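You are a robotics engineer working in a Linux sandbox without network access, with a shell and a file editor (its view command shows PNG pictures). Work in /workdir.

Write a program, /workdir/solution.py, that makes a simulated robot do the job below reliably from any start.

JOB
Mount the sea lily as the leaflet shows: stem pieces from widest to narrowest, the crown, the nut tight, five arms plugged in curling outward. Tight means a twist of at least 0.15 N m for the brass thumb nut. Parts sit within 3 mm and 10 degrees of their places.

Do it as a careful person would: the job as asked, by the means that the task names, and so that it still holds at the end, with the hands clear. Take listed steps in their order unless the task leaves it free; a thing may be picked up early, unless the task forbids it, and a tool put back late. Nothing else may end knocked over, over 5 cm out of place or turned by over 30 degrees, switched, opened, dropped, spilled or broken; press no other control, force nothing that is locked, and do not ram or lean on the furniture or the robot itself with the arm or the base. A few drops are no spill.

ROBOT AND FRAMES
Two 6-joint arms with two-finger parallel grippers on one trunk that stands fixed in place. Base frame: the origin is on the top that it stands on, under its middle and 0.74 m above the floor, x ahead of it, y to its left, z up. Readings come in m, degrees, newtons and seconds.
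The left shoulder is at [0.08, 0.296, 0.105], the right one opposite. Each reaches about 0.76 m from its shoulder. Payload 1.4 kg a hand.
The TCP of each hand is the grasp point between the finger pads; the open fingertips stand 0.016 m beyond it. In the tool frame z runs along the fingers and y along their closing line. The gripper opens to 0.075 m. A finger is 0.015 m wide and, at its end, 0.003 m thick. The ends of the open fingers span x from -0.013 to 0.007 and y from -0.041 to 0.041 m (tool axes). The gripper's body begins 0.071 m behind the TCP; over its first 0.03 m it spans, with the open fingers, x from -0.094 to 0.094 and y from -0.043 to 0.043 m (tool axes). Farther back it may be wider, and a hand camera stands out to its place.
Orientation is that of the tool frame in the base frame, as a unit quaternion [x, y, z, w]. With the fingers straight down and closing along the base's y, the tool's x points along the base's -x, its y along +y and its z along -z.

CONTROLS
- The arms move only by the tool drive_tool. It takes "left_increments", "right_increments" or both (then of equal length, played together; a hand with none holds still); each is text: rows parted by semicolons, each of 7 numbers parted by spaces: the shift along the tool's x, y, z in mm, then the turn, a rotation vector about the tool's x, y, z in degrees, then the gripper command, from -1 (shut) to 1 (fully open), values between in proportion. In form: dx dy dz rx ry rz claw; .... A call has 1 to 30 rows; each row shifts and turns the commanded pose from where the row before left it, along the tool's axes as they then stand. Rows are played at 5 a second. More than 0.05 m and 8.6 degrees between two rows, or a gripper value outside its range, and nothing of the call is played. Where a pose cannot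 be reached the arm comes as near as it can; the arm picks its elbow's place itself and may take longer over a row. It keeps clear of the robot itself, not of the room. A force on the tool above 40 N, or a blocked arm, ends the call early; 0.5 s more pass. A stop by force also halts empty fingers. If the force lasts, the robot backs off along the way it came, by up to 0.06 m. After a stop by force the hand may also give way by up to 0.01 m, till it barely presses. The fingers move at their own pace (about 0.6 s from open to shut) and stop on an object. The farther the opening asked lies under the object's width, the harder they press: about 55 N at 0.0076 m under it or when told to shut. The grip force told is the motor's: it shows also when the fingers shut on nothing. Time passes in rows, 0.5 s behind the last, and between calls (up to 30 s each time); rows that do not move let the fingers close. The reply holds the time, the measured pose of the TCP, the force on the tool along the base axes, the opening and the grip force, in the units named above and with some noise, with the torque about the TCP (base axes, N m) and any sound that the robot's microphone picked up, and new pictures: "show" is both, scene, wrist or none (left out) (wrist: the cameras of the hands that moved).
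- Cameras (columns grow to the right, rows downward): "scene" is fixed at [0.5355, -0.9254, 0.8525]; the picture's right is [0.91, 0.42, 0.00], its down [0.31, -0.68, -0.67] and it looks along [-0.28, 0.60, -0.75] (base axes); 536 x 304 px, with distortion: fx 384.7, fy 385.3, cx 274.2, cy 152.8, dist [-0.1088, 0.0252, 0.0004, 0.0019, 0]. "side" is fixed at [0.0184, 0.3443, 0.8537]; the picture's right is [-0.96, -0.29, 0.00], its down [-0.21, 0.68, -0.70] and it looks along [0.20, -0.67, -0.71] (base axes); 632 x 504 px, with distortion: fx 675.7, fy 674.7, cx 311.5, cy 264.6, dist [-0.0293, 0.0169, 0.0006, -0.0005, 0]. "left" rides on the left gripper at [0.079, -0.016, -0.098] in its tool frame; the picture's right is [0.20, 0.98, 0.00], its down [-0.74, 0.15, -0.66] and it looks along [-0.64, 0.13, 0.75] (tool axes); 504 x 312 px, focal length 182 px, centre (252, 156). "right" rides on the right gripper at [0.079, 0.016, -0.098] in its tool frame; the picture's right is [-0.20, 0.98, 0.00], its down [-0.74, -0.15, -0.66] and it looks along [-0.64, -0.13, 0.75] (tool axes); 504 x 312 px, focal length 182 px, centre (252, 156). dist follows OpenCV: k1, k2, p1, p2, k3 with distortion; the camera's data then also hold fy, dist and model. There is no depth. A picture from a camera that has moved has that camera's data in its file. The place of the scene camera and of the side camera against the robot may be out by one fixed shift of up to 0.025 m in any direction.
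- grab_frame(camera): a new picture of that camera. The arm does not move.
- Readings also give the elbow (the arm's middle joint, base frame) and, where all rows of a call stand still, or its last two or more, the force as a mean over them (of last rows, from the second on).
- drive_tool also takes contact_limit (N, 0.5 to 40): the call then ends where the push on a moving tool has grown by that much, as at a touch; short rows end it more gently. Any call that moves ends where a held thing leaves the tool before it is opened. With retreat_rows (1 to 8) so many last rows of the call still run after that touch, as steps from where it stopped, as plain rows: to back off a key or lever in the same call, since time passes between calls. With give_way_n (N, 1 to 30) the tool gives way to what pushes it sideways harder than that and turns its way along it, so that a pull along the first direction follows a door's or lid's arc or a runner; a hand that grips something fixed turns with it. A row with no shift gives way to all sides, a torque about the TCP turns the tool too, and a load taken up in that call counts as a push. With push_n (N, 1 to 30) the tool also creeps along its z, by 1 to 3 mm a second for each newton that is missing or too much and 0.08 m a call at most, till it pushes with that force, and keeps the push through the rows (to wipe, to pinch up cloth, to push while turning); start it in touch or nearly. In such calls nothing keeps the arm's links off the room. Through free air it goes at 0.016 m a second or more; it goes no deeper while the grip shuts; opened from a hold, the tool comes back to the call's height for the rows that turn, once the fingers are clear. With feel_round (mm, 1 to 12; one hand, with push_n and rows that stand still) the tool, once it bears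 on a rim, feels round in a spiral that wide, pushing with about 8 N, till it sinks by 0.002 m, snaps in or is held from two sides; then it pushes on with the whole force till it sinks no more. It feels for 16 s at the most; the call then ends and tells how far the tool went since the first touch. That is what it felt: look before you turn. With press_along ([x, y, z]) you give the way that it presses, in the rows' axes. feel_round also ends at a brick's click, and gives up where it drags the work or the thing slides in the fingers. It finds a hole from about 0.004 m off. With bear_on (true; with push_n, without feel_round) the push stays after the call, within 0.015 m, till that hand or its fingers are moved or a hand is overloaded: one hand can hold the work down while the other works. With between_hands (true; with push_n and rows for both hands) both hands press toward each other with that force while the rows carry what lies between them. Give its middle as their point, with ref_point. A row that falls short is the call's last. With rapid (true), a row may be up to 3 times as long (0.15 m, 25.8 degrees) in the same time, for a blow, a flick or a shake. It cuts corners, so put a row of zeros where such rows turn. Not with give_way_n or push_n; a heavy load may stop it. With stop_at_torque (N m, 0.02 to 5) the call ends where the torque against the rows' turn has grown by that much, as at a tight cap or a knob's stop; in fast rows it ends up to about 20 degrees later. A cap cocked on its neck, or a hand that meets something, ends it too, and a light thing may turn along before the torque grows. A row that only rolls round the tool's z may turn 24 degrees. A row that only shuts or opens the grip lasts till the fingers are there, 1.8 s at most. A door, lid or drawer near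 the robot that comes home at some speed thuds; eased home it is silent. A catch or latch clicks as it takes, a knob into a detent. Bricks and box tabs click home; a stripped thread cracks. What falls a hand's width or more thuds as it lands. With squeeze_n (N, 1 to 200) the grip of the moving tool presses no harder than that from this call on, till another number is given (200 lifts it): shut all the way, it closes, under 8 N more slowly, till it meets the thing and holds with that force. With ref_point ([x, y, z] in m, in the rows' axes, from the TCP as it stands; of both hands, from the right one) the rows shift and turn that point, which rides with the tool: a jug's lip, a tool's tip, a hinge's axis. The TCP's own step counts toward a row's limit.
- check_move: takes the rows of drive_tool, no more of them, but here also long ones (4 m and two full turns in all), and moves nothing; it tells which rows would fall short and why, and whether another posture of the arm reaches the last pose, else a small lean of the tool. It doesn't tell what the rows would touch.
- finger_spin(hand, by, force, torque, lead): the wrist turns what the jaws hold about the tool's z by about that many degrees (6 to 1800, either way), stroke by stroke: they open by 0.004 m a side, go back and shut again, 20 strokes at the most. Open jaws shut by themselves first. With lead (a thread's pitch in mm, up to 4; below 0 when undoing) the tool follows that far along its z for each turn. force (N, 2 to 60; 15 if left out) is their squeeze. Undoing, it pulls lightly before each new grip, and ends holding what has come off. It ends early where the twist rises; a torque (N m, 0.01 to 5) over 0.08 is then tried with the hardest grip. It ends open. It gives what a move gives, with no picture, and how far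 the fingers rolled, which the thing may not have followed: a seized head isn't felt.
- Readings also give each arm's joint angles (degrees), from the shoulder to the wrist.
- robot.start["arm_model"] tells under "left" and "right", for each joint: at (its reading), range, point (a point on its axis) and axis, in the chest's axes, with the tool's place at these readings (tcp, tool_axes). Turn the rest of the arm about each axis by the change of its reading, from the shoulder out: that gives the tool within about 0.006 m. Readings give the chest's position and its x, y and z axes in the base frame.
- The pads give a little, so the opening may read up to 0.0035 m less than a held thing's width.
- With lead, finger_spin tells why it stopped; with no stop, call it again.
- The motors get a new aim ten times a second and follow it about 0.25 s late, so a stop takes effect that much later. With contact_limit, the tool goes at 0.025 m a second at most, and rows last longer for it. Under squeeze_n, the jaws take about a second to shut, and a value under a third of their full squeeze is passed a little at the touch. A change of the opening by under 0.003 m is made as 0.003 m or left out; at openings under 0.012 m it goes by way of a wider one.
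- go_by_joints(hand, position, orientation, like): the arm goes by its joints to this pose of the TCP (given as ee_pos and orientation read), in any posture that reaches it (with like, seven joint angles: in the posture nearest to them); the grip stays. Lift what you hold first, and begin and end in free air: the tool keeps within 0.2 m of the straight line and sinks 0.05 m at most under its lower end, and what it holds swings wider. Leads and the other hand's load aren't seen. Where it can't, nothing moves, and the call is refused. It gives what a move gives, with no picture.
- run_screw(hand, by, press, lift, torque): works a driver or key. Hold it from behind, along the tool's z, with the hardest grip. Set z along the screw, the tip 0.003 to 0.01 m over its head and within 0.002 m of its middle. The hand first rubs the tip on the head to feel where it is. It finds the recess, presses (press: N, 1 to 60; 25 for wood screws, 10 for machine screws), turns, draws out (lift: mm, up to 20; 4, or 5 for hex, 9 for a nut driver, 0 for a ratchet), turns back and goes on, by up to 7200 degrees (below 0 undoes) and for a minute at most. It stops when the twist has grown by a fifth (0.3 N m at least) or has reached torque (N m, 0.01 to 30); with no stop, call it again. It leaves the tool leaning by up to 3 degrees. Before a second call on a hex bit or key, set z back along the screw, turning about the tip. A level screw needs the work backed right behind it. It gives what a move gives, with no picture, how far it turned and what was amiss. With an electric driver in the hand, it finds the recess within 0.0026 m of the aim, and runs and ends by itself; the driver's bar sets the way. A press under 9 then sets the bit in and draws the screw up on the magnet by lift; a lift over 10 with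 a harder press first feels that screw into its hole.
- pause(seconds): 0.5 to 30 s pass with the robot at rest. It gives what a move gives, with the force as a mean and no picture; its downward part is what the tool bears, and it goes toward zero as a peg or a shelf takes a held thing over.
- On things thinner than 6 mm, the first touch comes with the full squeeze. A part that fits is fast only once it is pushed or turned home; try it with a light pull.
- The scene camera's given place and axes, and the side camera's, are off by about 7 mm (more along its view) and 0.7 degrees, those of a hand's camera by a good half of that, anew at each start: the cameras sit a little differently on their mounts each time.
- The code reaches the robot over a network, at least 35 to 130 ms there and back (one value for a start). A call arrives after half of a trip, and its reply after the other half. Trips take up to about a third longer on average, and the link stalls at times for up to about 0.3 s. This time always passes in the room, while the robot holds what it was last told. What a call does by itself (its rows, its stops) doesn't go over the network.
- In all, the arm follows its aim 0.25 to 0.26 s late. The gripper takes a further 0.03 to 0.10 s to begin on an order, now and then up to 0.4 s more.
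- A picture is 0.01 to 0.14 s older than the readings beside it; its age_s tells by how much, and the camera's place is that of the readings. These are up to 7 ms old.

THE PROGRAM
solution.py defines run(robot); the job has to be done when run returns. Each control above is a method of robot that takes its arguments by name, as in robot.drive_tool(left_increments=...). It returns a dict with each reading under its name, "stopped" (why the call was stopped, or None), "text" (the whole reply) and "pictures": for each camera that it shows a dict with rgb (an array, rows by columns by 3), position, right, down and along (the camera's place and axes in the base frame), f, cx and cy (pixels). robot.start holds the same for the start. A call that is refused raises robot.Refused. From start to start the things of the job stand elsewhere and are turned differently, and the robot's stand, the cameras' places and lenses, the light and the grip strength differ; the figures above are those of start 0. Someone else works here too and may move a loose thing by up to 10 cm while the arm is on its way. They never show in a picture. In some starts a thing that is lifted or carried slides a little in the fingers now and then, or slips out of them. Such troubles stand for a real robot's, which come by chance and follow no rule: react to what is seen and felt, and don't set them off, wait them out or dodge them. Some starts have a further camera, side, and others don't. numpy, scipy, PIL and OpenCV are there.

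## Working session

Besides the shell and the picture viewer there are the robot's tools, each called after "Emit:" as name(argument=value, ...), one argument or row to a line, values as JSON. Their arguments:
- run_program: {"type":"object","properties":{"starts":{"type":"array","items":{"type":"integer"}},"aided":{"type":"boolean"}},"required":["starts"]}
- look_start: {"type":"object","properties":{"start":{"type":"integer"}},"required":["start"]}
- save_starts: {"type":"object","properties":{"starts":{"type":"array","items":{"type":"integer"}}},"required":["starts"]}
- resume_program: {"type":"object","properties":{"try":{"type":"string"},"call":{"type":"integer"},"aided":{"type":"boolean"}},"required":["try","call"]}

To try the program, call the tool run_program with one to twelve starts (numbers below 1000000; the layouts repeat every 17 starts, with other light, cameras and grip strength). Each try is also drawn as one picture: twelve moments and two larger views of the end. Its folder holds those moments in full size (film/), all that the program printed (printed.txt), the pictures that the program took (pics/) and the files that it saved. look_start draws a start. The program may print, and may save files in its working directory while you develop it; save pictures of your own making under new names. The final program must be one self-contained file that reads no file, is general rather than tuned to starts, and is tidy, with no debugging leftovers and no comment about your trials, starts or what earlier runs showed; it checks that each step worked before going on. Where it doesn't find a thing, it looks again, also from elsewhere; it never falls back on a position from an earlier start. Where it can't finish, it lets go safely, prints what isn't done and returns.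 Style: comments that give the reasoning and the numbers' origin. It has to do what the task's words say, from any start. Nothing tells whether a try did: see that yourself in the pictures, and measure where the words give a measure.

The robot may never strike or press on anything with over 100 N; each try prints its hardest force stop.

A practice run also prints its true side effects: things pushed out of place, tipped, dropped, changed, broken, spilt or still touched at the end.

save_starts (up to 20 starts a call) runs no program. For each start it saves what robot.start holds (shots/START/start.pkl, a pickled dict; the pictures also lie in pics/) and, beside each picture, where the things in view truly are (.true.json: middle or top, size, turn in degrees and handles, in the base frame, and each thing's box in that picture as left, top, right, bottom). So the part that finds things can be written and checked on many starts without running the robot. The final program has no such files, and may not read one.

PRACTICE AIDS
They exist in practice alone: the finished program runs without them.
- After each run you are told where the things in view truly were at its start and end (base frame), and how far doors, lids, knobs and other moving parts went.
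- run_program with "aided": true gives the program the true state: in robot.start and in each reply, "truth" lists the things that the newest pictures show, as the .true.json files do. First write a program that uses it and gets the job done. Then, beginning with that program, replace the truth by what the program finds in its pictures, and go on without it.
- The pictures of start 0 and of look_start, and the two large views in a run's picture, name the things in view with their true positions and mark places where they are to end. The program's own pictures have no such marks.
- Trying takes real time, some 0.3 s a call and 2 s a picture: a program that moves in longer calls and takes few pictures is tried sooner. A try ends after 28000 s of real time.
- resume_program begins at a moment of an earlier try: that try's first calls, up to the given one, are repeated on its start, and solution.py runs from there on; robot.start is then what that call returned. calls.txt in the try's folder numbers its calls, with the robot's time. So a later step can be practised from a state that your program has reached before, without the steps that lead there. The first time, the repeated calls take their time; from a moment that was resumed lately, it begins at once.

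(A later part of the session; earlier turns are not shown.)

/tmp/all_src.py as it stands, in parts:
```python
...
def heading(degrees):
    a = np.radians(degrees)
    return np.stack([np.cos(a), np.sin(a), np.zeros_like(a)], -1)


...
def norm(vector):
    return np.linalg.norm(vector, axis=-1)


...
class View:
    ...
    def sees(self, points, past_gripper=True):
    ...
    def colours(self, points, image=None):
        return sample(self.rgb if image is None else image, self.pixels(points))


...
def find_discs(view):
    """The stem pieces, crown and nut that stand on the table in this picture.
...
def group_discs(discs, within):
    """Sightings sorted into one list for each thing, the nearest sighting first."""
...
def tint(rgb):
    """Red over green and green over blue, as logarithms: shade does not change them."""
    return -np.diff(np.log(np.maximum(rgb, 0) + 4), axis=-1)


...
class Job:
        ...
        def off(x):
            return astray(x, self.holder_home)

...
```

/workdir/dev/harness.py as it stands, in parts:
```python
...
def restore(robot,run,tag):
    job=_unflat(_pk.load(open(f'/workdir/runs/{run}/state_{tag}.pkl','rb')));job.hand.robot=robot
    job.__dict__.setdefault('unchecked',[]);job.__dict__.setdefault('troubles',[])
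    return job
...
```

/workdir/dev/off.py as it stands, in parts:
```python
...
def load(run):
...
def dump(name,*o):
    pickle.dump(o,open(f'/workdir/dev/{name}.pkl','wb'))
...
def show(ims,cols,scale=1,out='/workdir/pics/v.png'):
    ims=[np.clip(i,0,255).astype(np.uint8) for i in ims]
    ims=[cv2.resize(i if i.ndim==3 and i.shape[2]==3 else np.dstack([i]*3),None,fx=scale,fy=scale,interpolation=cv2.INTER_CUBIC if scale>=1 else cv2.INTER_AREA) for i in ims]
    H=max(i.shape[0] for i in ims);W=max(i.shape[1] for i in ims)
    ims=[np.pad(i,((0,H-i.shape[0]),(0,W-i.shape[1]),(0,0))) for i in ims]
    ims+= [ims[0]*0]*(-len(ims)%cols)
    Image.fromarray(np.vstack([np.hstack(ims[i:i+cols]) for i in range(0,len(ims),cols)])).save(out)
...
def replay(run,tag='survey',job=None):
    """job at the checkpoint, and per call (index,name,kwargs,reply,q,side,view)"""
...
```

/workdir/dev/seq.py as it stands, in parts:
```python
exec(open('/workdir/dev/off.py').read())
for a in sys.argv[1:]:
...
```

```bash
cd /workdir && grep -h DONE runs/043_*/printed.txt runs/03[4-9]*/printed.txt runs/04[0-2]*/printed.txt | cut -c1-100; cat > /tmp/n.py <<'E'
exec(open('/workdir/dev/off.py').read())
for run in sorted(glob.glob('/workdir/runs/043_*')):
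    run=run.split('/')[-1]
    job,out=replay(run)
    V=[o['v'] for o in out[1:] if o and o['v'] is not None][:15]
    discs=[d for v in V for d in find_discs(v)]
    print(run,list(job.loose).__len__())
    for g in sorted(group_discs(discs,0.005),key=lambda g:g[0].radius):
        if g[0].kind=='stem' and norm((g[0].top-job.rod)[:2])>0.06: print('  ',(g[0].top[:2]*1000).round(),' '.join('%.1f@%.0f'%(d.radius*1000,norm(d.top-d.view.eye)*100) for d in g))
E
python3 /tmp/n.py; cut -c1-170 runs/043_start45/printed.txt | head -12
```

```text
[713 1809] DONE [] 6.977 2.498
[537 1173] DONE [] -98.48 -0.5765
[558 1259] DONE [] 3.753 -0.3428
[504 1022] DONE [] -89.37 1.828
[639 1471] DONE [] 4.469 -0.9309
[674 1426] DONE [] 5.164 24.55
[507 1232] DONE [] 4.472 -1.447
[571 1309] DONE [] 4.514 -0.4895
[547 1262] DONE 9.641 -5.719
[670 1514] DONE 8.291 -8.337
[693 1530] DONE 9.565 -10.2
[770 1538] DONE 4.441 -6.331
[695 1546] DONE 8.023 -9.344
[699 1547] DONE 9.223 -10.43
[532 1236] DONE 9.681 4.724
[680 1394] DONE 6.272 -5.97
[512 1277] DONE [] 6.321 -0.5923
[1239 4091] DONE [1] -110.3 -0.01956
[583 2436] DONE [] 1.899 -7.066
043_start34 7
   [ 279. -112.] 8.9@30 8.6@31 9.0@32 9.1@32 8.8@32
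   [ 152. -386.] 11.0@24 10.9@26 10.9@29
   [ 100. -185.] 12.9@24 13.4@24 13.4@28
   [231. -82.] 15.8@27 15.8@30 15.9@31 15.7@32
   [ 161. -258.] 17.8@23 17.8@24 18.3@38
043_start37 7
   [ 246. -148.] 8.6@27 9.0@28 9.3@28 9.1@28 9.1@29
   [ 212. -322.] 11.1@23 11.1@23 10.9@25 10.9@35
   [ 120. -129.] 13.4@24 13.5@24 13.1@25
   [267. -83.] 15.8@27 15.6@30 15.6@30 15.7@31 15.8@32
   [ 200. -254.] 18.1@23 17.9@23 17.9@38
043_start40 7
   [ 194. -118.] 8.7@26 9.0@27 8.9@29 9.0@30
   [ 138. -358.] 11.0@24 11.0@25 10.9@27 11.0@31 11.3@40
   [ 113. -100.] 13.2@24 13.2@28 13.4@28
   [ 228. -163.] 15.4@28 15.7@29 15.8@29 15.9@29 15.8@29
   [ 139. -268.] 17.7@24 17.9@24 18.2@33 18.0@37
043_start44 7
   [ 159. -189.] 8.9@25 8.8@26 8.7@26 8.7@28
   [ 218. -406.] 11.1@26 10.8@26 10.8@28 10.9@29 10.8@29 10.7@31 10.9@36 10.9@40
   [126. -45.] 13.0@23 12.9@30 13.2@31
   [ 213. -129.] 15.4@27 15.3@28 15.2@28 15.3@29 15.5@29
   [ 112. -261.] 17.6@24 17.7@32 17.7@37
043_start45 6
   [ 220. -114.] 9.5@29
   [ 248. -398.] 11.9@26 11.2@37
   [ 265. -136.] 16.2@30 16.0@31
   [ 174. -394.] 18.4@24
043_start46 7
   [ 190. -162.] 8.8@26 8.7@26 9.0@26 8.9@28
   [ 152. -298.] 11.1@23 11.0@24 11.0@34 11.1@36
   [  95. -194.] 13.3@24 13.3@25 13.1@27
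   [286. -67.] 15.2@29 15.7@32 15.4@34 15.7@36
   [ 201. -374.] 17.7@25 17.8@25 17.8@28 17.8@28 17.8@29
043_start47 7
   [ 208. -195.] 8.6@27 8.8@27 8.6@28 8.8@30 8.6@31
   [ 206. -442.] 10.8@25 11.0@27 10.9@28 11.0@29 10.9@31 10.8@33 10.8@39
   [  70. -112.] 13.2@25 13.1@27 13.2@28
   [141. -75.] 15.4@24 15.5@30 15.5@30
   [ 150. -245.] 17.8@25 17.7@25 17.7@26 17.7@29 17.7@38
043_start49 7
   [ 243. -185.] 9.3@27 9.2@27 9.2@28 9.1@30 9.3@31
   [ 216. -437.] 11.2@26 11.5@26 11.4@28 11.2@29
   [ 185. -118.] 13.7@26 13.4@27 13.5@27 13.4@29
   [ 124. -161.] 15.9@24 15.6@25 15.9@26
   [ 197. -271.] 18.0@24 18.1@24 18.4@38
[24 74] base moved [-0.08  0.01  0.04]
[96 263] not seen narrow stem piece 0.4874 [-0.01 -0.72  0.    0.    0.    0.  ]
[103 273] not seen narrow stem piece 0.5013 [-0.64  0.02  0.    0.    0.    0.  ]
[111 286] not seen narrow stem piece 0.5026 [-0.04  1.06  0.    0.    0.    0.  ]
[118 296] not seen narrow stem piece 0.5071 [ 0.64 -0.07  0.    0.    0.    0.  ]
[125 307] not seen narrow stem piece 0.524 [ 0.67 -0.14  0.    0.    0.    0.  ]
[132 317] not seen narrow stem piece 0.5168 [ 0.76 -0.94  0.    0.    0.    0.  ]
[139 328] not seen narrow stem piece 0.5302 [ 0.67 -0.18  0.    0.    0.    0.  ]
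[147 340] not seen narrow stem piece 0.4857 [0.13 0.02 0.   0.   0.   0.  ]
[155 352] not seen narrow stem piece 0.5121 [ 1.01 -1.01  0.    0.    0.    0.  ]
[162 363] not seen narrow stem piece 0.5172 [ 0.31 -0.12  0.    0.    0.    0.  ]
[169 374] not seen narrow stem piece 0.5109 [ 0.23 -0.11  0.    0.    0.    0.  ]
```

```bash
cd /workdir && cat > /tmp/n2.py <<'E'
exec(open('/workdir/dev/off.py').read())
job,out=replay('043_start45')
V=[o for o in out[1:] if o and o['v'] is not None]
show([V[k]['v'].rgb for k in (1,4,5,6)],2)
for o in V[:60]:
    ds=find_discs(o['v'])
    print(o['i'],' | '.join('%s %.0f,%.0f r%.1f@%.0f'%(d.kind[0],*(d.top[:2]*1000),d.radius*1000,norm(d.top-d.view.eye)*100) for d in ds))
    if o['i']>104: break
E
python3 /tmp/n2.py
```

```text
1 
2 
3 
4 s 174,-394 r18.4@24 | s 248,-398 r11.9@26
5 s 220,-114 r9.5@29
6 s 265,-136 r16.2@30
7 
8 
9 s 265,-136 r16.0@31
10 s 248,-398 r11.2@37
11 c 341,-528 r29.8@40
12 
13 n 308,-447 r11.2@28 | c 341,-528 r29.5@29
14 
15 
19 s 175,-394 r18.0@16 | s 249,-398 r11.8@19
22 
24 
25 c 342,-529 r29.8@40
36 
38 s 220,-113 r8.9@14 | s 266,-134 r14.9@16
41 s 220,-113 r8.9@11
43 
58 
59 s 249,-398 r11.2@36
60 s 248,-398 r11.4@41
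61 s 249,-397 r11.6@26
62 c 341,-528 r29.6@31
63 c 342,-529 r29.7@40
64 
65 
67 
68 n 309,-447 r11.2@28 | c 342,-529 r29.3@29
69 
70 
71 
72 
74 s 135,-211 r13.5@16 | s 220,-113 r9.9@23
79 s 135,-211 r13.5@15
82 
84 
94 
96 s 221,-113 r8.5@16
99 
103 s 220,-113 r8.6@15
107 
```

View /workdir/pics/v.png

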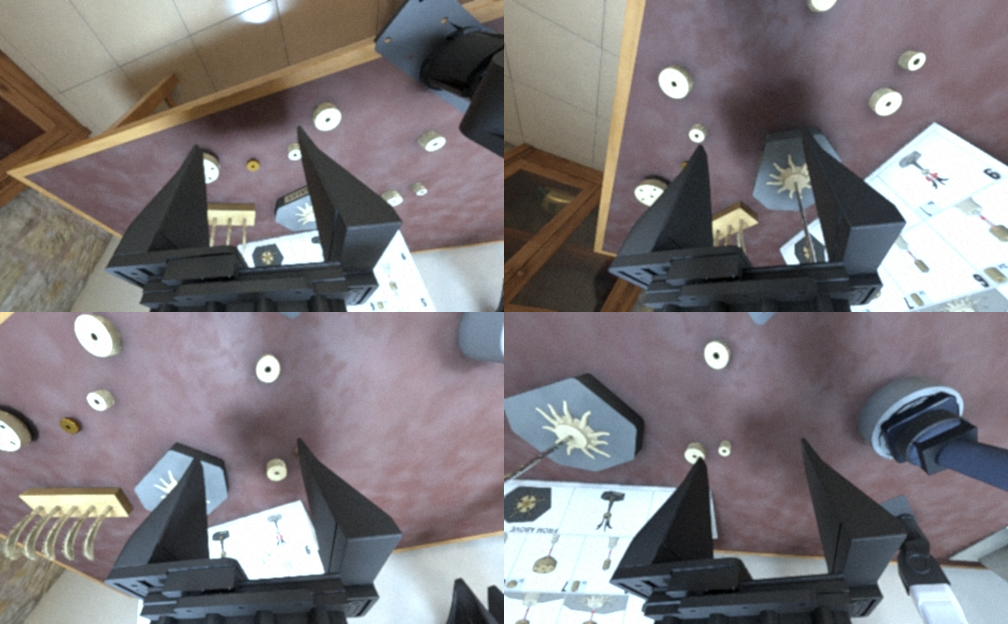

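```bash
cd /workdir && sed -n 1,75p src/b_view.py; cat src/d_u_fallen.py | sed -n 1,50p; ls runs/*/state_survey.pkl | wc -l; ls shots | wc -l
```

```text
# ---------------------------------------------------------------- pictures

def gripper_mask(shape):
    """False where the hand camera sees its own gripper, wide open."""
    outline = [(203, 133), (220, 233), (257, 253), (320, 250), (297, 117), (313, 117), (420, 217),
               (390, 287), (367, 312), (143, 312), (110, 263), (133, 213)]
    mask = np.ones(shape, np.uint8)
    cv2.fillPoly(mask, [np.array(outline, np.int32)], 0)
    return cv2.erode(mask, np.ones((21, 21), np.uint8)) > 0  # the mount varies by about 10 px


class View:
    """One picture of the right hand's camera and the true pose that it was taken from."""

    def __init__(self, model, reply, side):
        picture = reply['pictures']['right']
        self.rgb = picture['rgb'].astype(np.float32)
        self.f, self.centre = picture['f'], np.array([picture['cx'], picture['cy']]) - 0.5
        self.q, self.side = model.joints(reply), side.copy()
        self.tool = model.tool(self.q, self.side)
        self.pose = self.tool @ model.mount()
        self.free = gripper_mask(self.rgb.shape[:2])
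        self.features, self.matches = None, {}

    @property
    def eye(self):
        return self.pose[:3, 3]

    def pixels(self, points):
        local = (points - self.eye) @ self.pose[:3, :3]
        return local[..., :2] / np.maximum(local[..., 2:], 1e-3) * self.f + self.centre

    def rays(self, pixels):
        flat = (np.asarray(pixels) - self.centre) / self.f
        rays = np.concatenate([flat, np.ones_like(flat[..., :1])], -1) @ self.pose[:3, :3].T
        return rays / norm(rays)[..., None]

    def slide(self, point, z):
        """The point at height z that shows at the same pixel."""
        return self.eye + (point - self.eye) * (z - self.eye[2]) / (point[2] - self.eye[2])

    def sees(self, points, past_gripper=True):
        size = np.array(self.free.shape[::-1])
        at = self.pixels(points)
        inside = ((at > 2) & (at < size - 3)).all(-1)
        if not past_gripper:
            return inside
        at = np.clip(at, 0, size - 1).astype(int)
        return inside & self.free[at[..., 1], at[..., 0]]

    def colours(self, points, image=None):
        return sample(self.rgb if image is None else image, self.pixels(points))


def sample(image, pixels):
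    flat = pixels.reshape(-1, 2).astype(np.float32)
    grid = np.resize(flat, (-(-len(flat) // 1000) * 1000, 2)).reshape(-1, 1000, 2)  # remap wants short rows
    values = cv2.remap(image, grid, None, cv2.INTER_CUBIC, borderMode=cv2.BORDER_REPLICATE)
    return values.reshape(grid.shape[0] * 1000, -1)[:len(flat)].reshape(*pixels.shape[:-1], -1)


def level_grid(middle, half, step, z):
    a = np.arange(-half, half + step / 2, step)
    x, y = np.meshgrid(a + middle[0], a + middle[1], indexing='ij')
    return np.stack([x, y, np.full_like(x, z)], -1)


# ---------------------------------------------------------------- calibration

def find_features(view):
    # The pictures are small, so they are doubled first. SIFT's places are a quarter pixel off.
    grey = cv2.cvtColor(view.rgb, cv2.COLOR_RGB2GRAY).astype(np.uint8)
    grey = cv2.resize(grey, None, fx=2, fy=2, interpolation=cv2.INTER_CUBIC)
    mask = cv2.resize(view.free.astype(np.uint8), grey.shape[::-1], interpolation=cv2.INTER_NEAREST)


# ---------------------------------------------------------------- finding a part that has fallen

def ivory(view, known):
    """For each pixel 1 on ivory or brass, -1 on anything else, and 0 where the gripper or a known block hides the table."""
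    table = table_tint(tint(view.rgb), view.free)
    green, blue = view.rgb[..., 1] + 4, view.rgb[..., 2] + 4
    image = np.float32(np.clip(cv2.blur((green - np.exp(table[1]) * blue) / (3 + 0.025 * green), (2, 2)) - 1.8, -1, 1))
    image[(image < 0) & ~view.free] = 0
    round_it = heading(np.arange(15, 360, 30))
    for x, y, yaw, *half, radius, foot, top in known:
        outline = place(flat_pose([x, y, yaw]), np.sign(round_it) * [*half, 0] + (radius + 0.003) * round_it)
        corners = np.vstack([outline + max(foot, 0) * UP, outline + top * UP])
        if view.sees(corners, False).any():
            cv2.fillConvexPoly(image, cv2.convexHull(np.int32(view.pixels(corners))), 0)
    image[[0, -1]] = image[:, [0, -1]] = 0
    return image


def probes(name, view, turns, middles):
    """Pixels just inside and just outside of a part's outline, for many poses at once."""
    def placed(points):
        return points @ turns.transpose(0, 2, 1) + middles[:, None]

    if name == 'arm':
        spine = placed(ARM[:, :3])
        aside = np.cross(np.gradient(spine, axis=1), spine - view.eye)
        aside /= norm(aside)[..., None]
        width = np.interp(ARM[:, 2:3], [-0.004, 0, 0.02, 0.05, 0.07, 0.081], [0.003, 0.0043, 0.005, 0.007, 0.007, 0.004])
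        ends = placed(np.array([(0, 0, -15), (0, 0, -20), (45, 0, 85), (49, 0, 87)]) / 1000)
        inner = [spine + side * 0.55 * width * aside for side in (-1, 1)]
        outer = [spine + side * (width + 0.002) * aside for side in (-1, 1)] + [ends]
        return view.pixels(np.hstack(inner)), view.pixels(np.hstack(outer))
    ways = heading(np.arange(0, 360, 15))
    rims = view.pixels(placed(np.vstack([radius * ways + z * UP for z, radius in rings(name)])))
    centre, ways = view.pixels(middles)[:, None], ways[:, :2]
    reach = ((rims - centre) @ ways.T).max(1)
    reach = (reach[:, None] / np.maximum(ways @ ways.T, 1e-6)).min(2)[..., None]
    return centre + np.hstack([(reach - 1.5) * ways, 0.5 * (reach * ways)[:, ::3]]), centre + (reach + 2) * ways


def rest_heights(name, turns, places, floor_at):
    """How high a part's frame is when the part rests there, so turned."""
    if name == 'arm':
        balls = ARM[:, :3] @ turns.transpose(0, 2, 1)
        return (floor_at(balls + places[:, None]) + ARM[:, 3] - balls[..., 2]).max(1)
    return floor_at(places) + np.max([radius * norm(turns[:, :2, 2]) - z * turns[:, 2, 2] for z, radius in rings(name)], 0)


63
17
```

```bash
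cd /workdir && cat src/d_shapes.py | sed -n 1,123p; ls runs/*/state_survey.pkl | sed 's/runs.//;s/.state.*//' | tr '\n' ' '
```

```text
# Outlines about the rod and about the holder's middle, their heights, and their tints beside the table's.
# The holder is plain: its sides look like its top, so on the near side its foot makes the outline.
Shape = namedtuple('Shape', 'name corners tint plain share')
SLAB = Shape('base', np.array([(-90, 12.4, 26), (-60, -62.4, 26), (55, -62.3, 26), (87.7, -25.2, 26),
                               (80, 39.7, 26), (30, 67.7, 26), (-49.9, 60.1, 26)]) / 1000, np.array([-0.31, -0.05]), False, 0.68)
HOLDER = Shape('arm holder', np.array([(-90, -30, 20), (90, -30, 20), (90, 30, 20), (-90, 30, 20)]) / 1000,
               np.array([-0.12, 0.30]), True, 0.36)
TABLE_TINT = (0.32, 0.06)


def tint(rgb):
    """Red over green and green over blue, as logarithms: shade does not change them."""
    return -np.diff(np.log(np.maximum(rgb, 0) + 4), axis=-1)


def likeness(tints, to):
    return np.exp(-((tints - to) ** 2).sum(-1) / (2 * 0.1 ** 2))


def table_tint(tints, valid):
    """The red top's tint in this light."""
    table = np.array(TABLE_TINT)
    for _ in range(2):
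        weight = likeness(tints, table) * valid + 1e-9
        table = (tints * weight[..., None]).sum((0, 1)) / weight.sum()
    return table


def flat_pose(x):
    """The frame at (x, y, yaw), on the table unless a height follows."""
    return frame([x[0], x[1], sum(x[3:])], rot(UP * x[2]))


def search_shape(views, shape, middle, half):
    """Likely places of a flat block: its own tint inside its footprint and the table's round it."""
    step = 0.004
    grid = level_grid(middle, half + 0.1, step, shape.corners[0, 2])
    votes, count = np.zeros(grid.shape[:2], np.float32), np.zeros(grid.shape[:2], np.float32)
    for view in views:
        valid = view.sees(grid) & view.sees(grid * [1, 1, 0]) & (norm(grid - view.eye) < 3.5 * view.eye[2])
        tints = tint(view.colours(np.array([grid, grid * [1, 1, 0]])))
        table = table_tint(tints[1], valid)
        # A place is in the footprint only if the block shows both at its top's height and at the table's.
        toward = (tints - table) @ shape.tint / norm(shape.tint)
        strong = np.clip(toward - norm(shape.tint), 0, 0.5)[..., None] * shape.tint / norm(shape.tint)
        votes += valid * (likeness(tints - strong, table + shape.tint).min(0) - likeness(tints, table).max(0))
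        count += valid
    evidence = votes / np.maximum(count, 1)
    scores, places = [], []
    for yaw in np.radians(np.arange(0, 360, 4)):
        inside = np.zeros((59, 59), np.uint8)
        outline = place(flat_pose([0, 0, yaw]), shape.corners)[:, 1::-1] / step + 29
        cv2.fillPoly(inside, [np.round(outline * 16).astype(np.int32)], 1, shift=4)
        round_it = cv2.dilate(inside, np.ones((7, 7), np.uint8)) - inside
        score = cv2.filter2D(evidence, -1, inside / inside.sum() - round_it / round_it.sum())[25:-25, 25:-25]
        scores.append(score.max())
        places.append(np.r_[grid[25:-25, 25:-25][np.unravel_index(score.argmax(), score.shape)][:2], yaw])
    peaks = (scores >= maximum_filter1d(scores, 7, mode='wrap')) & (np.array(scores) > max(0.4, 0.7 * max(scores)))
    return [x + [0, 0, turn] for x in np.array(places)[peaks] for turn in (0, -0.1, 0.1)]


def fit_shape(views, shape, x, reaches=(4, 2, 1.5)):
    """The share of a block's outline that the pictures bear out, and its exact place, as for flat_pose()."""
    top, directions = polygon(shape.corners, 14)
    shown = []
    for view in views:
        inward = ((place(inverse(flat_pose(x)), view.eye) - top) * np.cross(UP, directions)).sum(1)
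        points = np.where((inward < 0)[:, None] & shape.plain, top * [1, 1, 0], top)
        part = view.sees(place(flat_pose(x), points))
        if part.mean() > 0.25:
            shown.append((view, points[part], directions[part]))
    if not shown:
        return 0, x

    def edges(x, images, sign):
        pose = flat_pose(x)
        return [(view, image, place(pose, points), ways @ pose[:3, :3].T, sign)
                for image, (view, points, ways) in zip(images, shown)]

    spread, pictures = [0.01, 0.01, 0.1, 0.003][:len(x)], [view.rgb for view, _, _ in shown]
    # On a plain block the edge between the top and a shaded side could pass for the foot. The tint tells them apart.
    tinted = [np.float32(30 * tint(rgb) @ shape.tint / norm(shape.tint) ** 2) for rgb in pictures]
    if shape.plain:
        x = fit_edges(lambda x: edges(x, tinted, 1), x, spread, (16, 8, 4))[0]
    x, error, good = fit_edges(lambda x: edges(x, pictures, 0), x, spread, reaches)
    if shape.plain:
        parting = np.vstack([across(*edge[:4], np.array([-3, 2]))[1][..., 0] for edge in edges(x, tinted, 1)]) @ [-1, 1] > 10
        on_ends = np.abs(np.vstack([ways for _, _, ways in shown])[:, 1]) > 0.5
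        good &= parting & ((parting & on_ends).sum() > 6)  # the long sides alone would fit anywhere along them
    return good.mean() * (error[:2].max() < 0.0005), x


def find_shape(views, shape, middle, half):
    """Where a block is, or None. A slab turned the wrong way fits by up to two thirds."""
    fits = [fit_shape(views, shape, fit_shape(views, shape, x, (8, 4))[1]) for x in search_shape(views, shape, middle, half)]
    share, x = max(fits, key=lambda fit: fit[0], default=(0, None))
    return x if share > shape.share else None


def easel_blocks(spots):
    """The leaflet's easel as stacked obstacles, from the spots on its printed face.

    The face is 0.42 m wide and 0.265 m high, and rises at 60 degrees.
    """
    spots = spots[(spots[:, 2] > 0.008) & (spots[:, 2] < 0.28) & (norm(spots - [0.55, -0.1, 0.1]) < 0.45)]
    best = (0, None, None)
    for yaw in range(-20, 110) if len(spots) else ():
        feet = spots @ heading(yaw) - spots[:, 2] / np.tan(np.radians(60))
        close = np.abs(feet[:, None] - feet) < 0.004
        best = max(best, (close.sum(1).max(), yaw, close[close.sum(1).argmax()]), key=lambda b: b[0])
    count, yaw, on_face = best
    if count < 15:
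        return np.zeros((0, 8))
    spots, back, along = spots[on_face], heading(yaw), heading(yaw + 90)
    foot = np.median(spots @ back - spots[:, 2] / np.tan(np.radians(60)))
    low, high = np.percentile(spots @ along, [1, 99])
    half = max(0.21, 0.42 - (high - low) / 2 - 0.012)  # the part that wasn't seen may lie at either end
    fronts = foot + np.arange(12) * 0.022 / np.tan(np.radians(60))
    return np.vstack([block(back * (front + foot + 0.2) / 2 + along * (low + high) / 2, 0.022 * (k + 1),
                            half=((foot + 0.2 - front) / 2, half), yaw=np.radians(yaw))
                      for k, front in enumerate(fronts)])

011_start0 011_start10 022_start0 022_start1 022_start2 022_start3 022_start4 022_start5 024_start10 024_start11 024_start12 024_start13 024_start6 024_start7 024_start8 024_start9 028_start0 028_start11 028_start13 028_start5 029_start0 030_start11 030_start14 030_start15 030_start16 030_start5 030_start8 032_start0 032_start10 032_start14 032_start16 032_start3 032_start5 033_start3 034_start1 034_start14 034_start16 034_start2 034_start4 034_start5 035_start16 035_start18 035_start22 035_start24 035_start25 035_start26 036_start19 036_start21 036_start27 036_start28 039_start35 040_start29 040_start30 040_start31 040_start32 043_start34 043_start37 043_start40 043_start44 043_start45 043_start46 043_start47 043_start49 
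```

Emit:
save_starts(
  starts=[1000,1001,1002,1003,1004,1005,1006,1007,1008,1009,1010,1011,1012,1013,1014,1015,1016,1017,1018,1019],
)

```text
shots/1000: start.pkl, pics/000_scene.true.json, pics/000_right.true.json, pics/000_left.true.json, pics/000_side.true.json
shots/1001: start.pkl, pics/000_scene.true.json, pics/000_right.true.json, pics/000_left.true.json, pics/000_side.true.json
shots/1002: start.pkl, pics/000_scene.true.json, pics/000_right.true.json, pics/000_left.true.json, pics/000_side.true.json
shots/1003: start.pkl, pics/000_scene.true.json, pics/000_right.true.json, pics/000_left.true.json, pics/000_side.true.json
shots/1004: start.pkl, pics/000_scene.true.json, pics/000_right.true.json, pics/000_left.true.json, pics/000_side.true.json
shots/1005: start.pkl, pics/000_scene.true.json, pics/000_right.true.json, pics/000_left.true.json, pics/000_side.true.json
shots/1006: start.pkl, pics/000_scene.true.json, pics/000_right.true.json, pics/000_left.true.json, pics/000_side.true.json
shots/1007: start.pkl, pics/000_scene.true.json, pics/000_right.true.json, pics/000_left.true.json, pics/000_side.true.json
shots/1008: start.pkl, pics/000_scene.true.json, pics/000_right.true.json, pics/000_left.true.json, pics/000_side.true.json
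shots/1009: start.pkl, pics/000_scene.true.json, pics/000_right.true.json, pics/000_left.true.json, pics/000_side.true.json
shots/1010: start.pkl, pics/000_scene.true.json, pics/000_right.true.json, pics/000_left.true.json, pics/000_side.true.json
shots/1011: start.pkl, pics/000_scene.true.json, pics/000_right.true.json, pics/000_left.true.json, pics/000_side.true.json
shots/1012: start.pkl, pics/000_scene.true.json, pics/000_right.true.json, pics/000_left.true.json, pics/000_side.true.json
shots/1013: start.pkl, pics/000_scene.true.json, pics/000_right.true.json, pics/000_left.true.json, pics/000_side.true.json
shots/1014: start.pkl, pics/000_scene.true.json, pics/000_right.true.json, pics/000_left.true.json, pics/000_side.true.json
shots/1015: start.pkl, pics/000_scene.true.json, pics/000_right.true.json, pics/000_left.true.json, pics/000_side.true.json
shots/1016: start.pkl, pics/000_scene.true.json, pics/000_right.true.json, pics/000_left.true.json, pics/000_side.true.json
shots/1017: start.pkl, pics/000_scene.true.json, pics/000_right.true.json, pics/000_left.true.json, pics/000_side.true.json
shots/1018: start.pkl, pics/000_scene.true.json, pics/000_right.true.json, pics/000_left.true.json, pics/000_side.true.json
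shots/1019: start.pkl, pics/000_scene.true.json, pics/000_right.true.json, pics/000_left.true.json, pics/000_side.true.json
```

```bash
cd /workdir && cat > /tmp/n3.py <<'E'
exec(open('/workdir/dev/off.py').read())
runs={}
for f in sorted(glob.glob('/workdir/runs/*/state_survey.pkl')):
    r=f.split('/')[-2]
    if int(r[:3])>=22: runs[int(r.split('start')[1])]=r
print(len(runs))
for s,run in sorted(runs.items()):
    try: job=restore(None,run,'survey')
    except Exception as e: print(run,e);continue
    V=job.views
    T=[];low=[]
    for v in V:
        g=job.foot+np.array([out*heading(t) for out in np.arange(0.1,0.26,0.01) for t in range(-50,70,4)])
        g=g[v.sees(g)]
        if len(g)<60: continue
        t=tint(v.colours(g,cv2.blur(v.rgb,(3,3))));T.append(np.r_[np.median(t,0),np.median(v.colours(g)[:,1])]);low.append(np.percentile(t[:,0],15))
    T=np.array(T)
    print(run,'tint',np.median(T,0),'rg range %.2f %.2f'%(T[:,0].min(),T[:,0].max()),'low %.2f'%min(low),'sat %.3f'%np.mean([(v.rgb[...,1]>250).mean() for v in V]))
pickle.dump(runs,open('/tmp/runs.pkl','wb'))
ims=[];
for s in list(range(1000,1020))+[0,1,2,3]:
    p=pickle.load(open(f'/workdir/shots/{s}/start.pkl','rb'))['pictures']['right']['rgb'];ims.append(np.array(p))
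ims[-1]=pickle.load(open('/workdir/runs/043_start45/log.pkl','rb'))[0][2]['pictures']['right']['rgb']
show(ims,5,0.45)
E
python3 /tmp/n3.py
```

```text
39
032_start0 tint [ 0.31  0.02 60.66] rg range 0.28 0.33 low 0.01 sat 0.000
034_start1 tint [ 0.36  0.07 78.19] rg range 0.32 0.37 low 0.06 sat 0.002
034_start2 tint [ 0.34  0.13 58.09] rg range 0.33 0.37 low 0.05 sat 0.002
033_start3 tint [ 0.29 -0.   67.53] rg range 0.28 0.31 low 0.24 sat 0.011
034_start4 tint [ 0.31  0.05 73.59] rg range 0.29 0.34 low 0.12 sat 0.000
034_start5 tint [ 0.33  0.06 72.87] rg range 0.31 0.35 low 0.27 sat 0.017
024_start6 tint [ 0.31  0.06 74.78] rg range 0.28 0.33 low 0.02 sat 0.001
024_start7 tint [  0.27   0.06 108.13] rg range 0.25 0.29 low 0.21 sat 0.024
030_start8 tint [ 0.33  0.09 68.74] rg range 0.29 0.34 low 0.06 sat 0.001
024_start9 tint [ 0.26 -0.02 88.01] rg range 0.25 0.28 low -0.01 sat 0.018
032_start10 tint [ 0.32  0.08 74.93] rg range 0.30 0.34 low 0.03 sat 0.001
030_start11 tint [ 0.37  0.07 63.32] rg range 0.36 0.39 low 0.17 sat 0.000
024_start12 tint [ 0.33  0.12 62.81] rg range 0.32 0.35 low 0.27 sat 0.000
028_start13 tint [ 0.42  0.16 63.87] rg range 0.40 0.45 low 0.14 sat 0.001
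034_start14 tint [ 0.28 -0.02 62.53] rg range 0.26 0.30 low 0.23 sat 0.000
030_start15 tint [ 0.29  0.   71.58] rg range 0.27 0.31 low 0.21 sat 0.000
035_start16 tint [ 0.25 -0.01 76.62] rg range 0.14 0.28 low -0.03 sat 0.024
035_start18 tint [ 0.25 -0.   68.17] rg range 0.22 0.26 low -0.04 sat 0.007
036_start19 tint [ 0.38  0.08 63.  ] rg range 0.36 0.39 low 0.08 sat 0.002
036_start21 tint [ 0.34  0.13 79.73] rg range 0.32 0.35 low 0.08 sat 0.007
035_start22 tint [ 0.36  0.05 41.06] rg range 0.35 0.38 low 0.30 sat 0.023
035_start24 tint [ 0.3   0.07 91.34] rg range 0.28 0.32 low 0.23 sat 0.004
035_start25 tint [ 0.35  0.1  46.09] rg range 0.33 0.37 low 0.05 sat 0.013
035_start26 tint [ 0.34  0.06 52.38] rg range 0.32 0.37 low 0.03 sat 0.000
036_start27 tint [ 0.31  0.07 78.79] rg range 0.30 0.33 low 0.03 sat 0.034
036_start28 tint [ 0.31  0.15 94.34] rg range 0.30 0.33 low 0.05 sat 0.048
040_start29 tint [ 0.28  0.07 53.75] rg range 0.28 0.31 low 0.23 sat 0.000
040_start30 tint [ 0.28  0.01 87.36] rg range 0.26 0.30 low 0.01 sat 0.005
040_start31 tint [ 0.35  0.1  74.05] rg range 0.33 0.37 low 0.30 sat 0.000
040_start32 tint [ 0.33  0.01 69.58] rg range 0.32 0.39 low 0.27 sat 0.066
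043_start34 tint [ 0.35  0.07 89.45] rg range 0.32 0.37 low 0.17 sat 0.005
039_start35 tint [ 0.42  0.12 58.46] rg range 0.40 0.44 low 0.12 sat 0.008
043_start37 tint [ 0.37  0.11 62.8 ] rg range 0.35 0.41 low 0.31 sat 0.013
043_start40 tint [ 0.31  0.07 89.98] rg range 0.29 0.34 low 0.03 sat 0.025
043_start44 tint [ 0.26  0.07 87.04] rg range 0.23 0.28 low -0.02 sat 0.011
043_start45 tint [  0.1   -0.08 108.17] rg range 0.00 0.12 low -0.16 sat 0.073
043_start46 tint [ 0.27 -0.03 73.68] rg range 0.25 0.30 low 0.22 sat 0.038
043_start47 tint [ 0.23  0.03 60.95] rg range 0.21 0.26 low -0.06 sat 0.000
043_start49 tint [ 0.26  0.   74.1 ] rg range 0.24 0.28 low 0.18 sat 0.004
```

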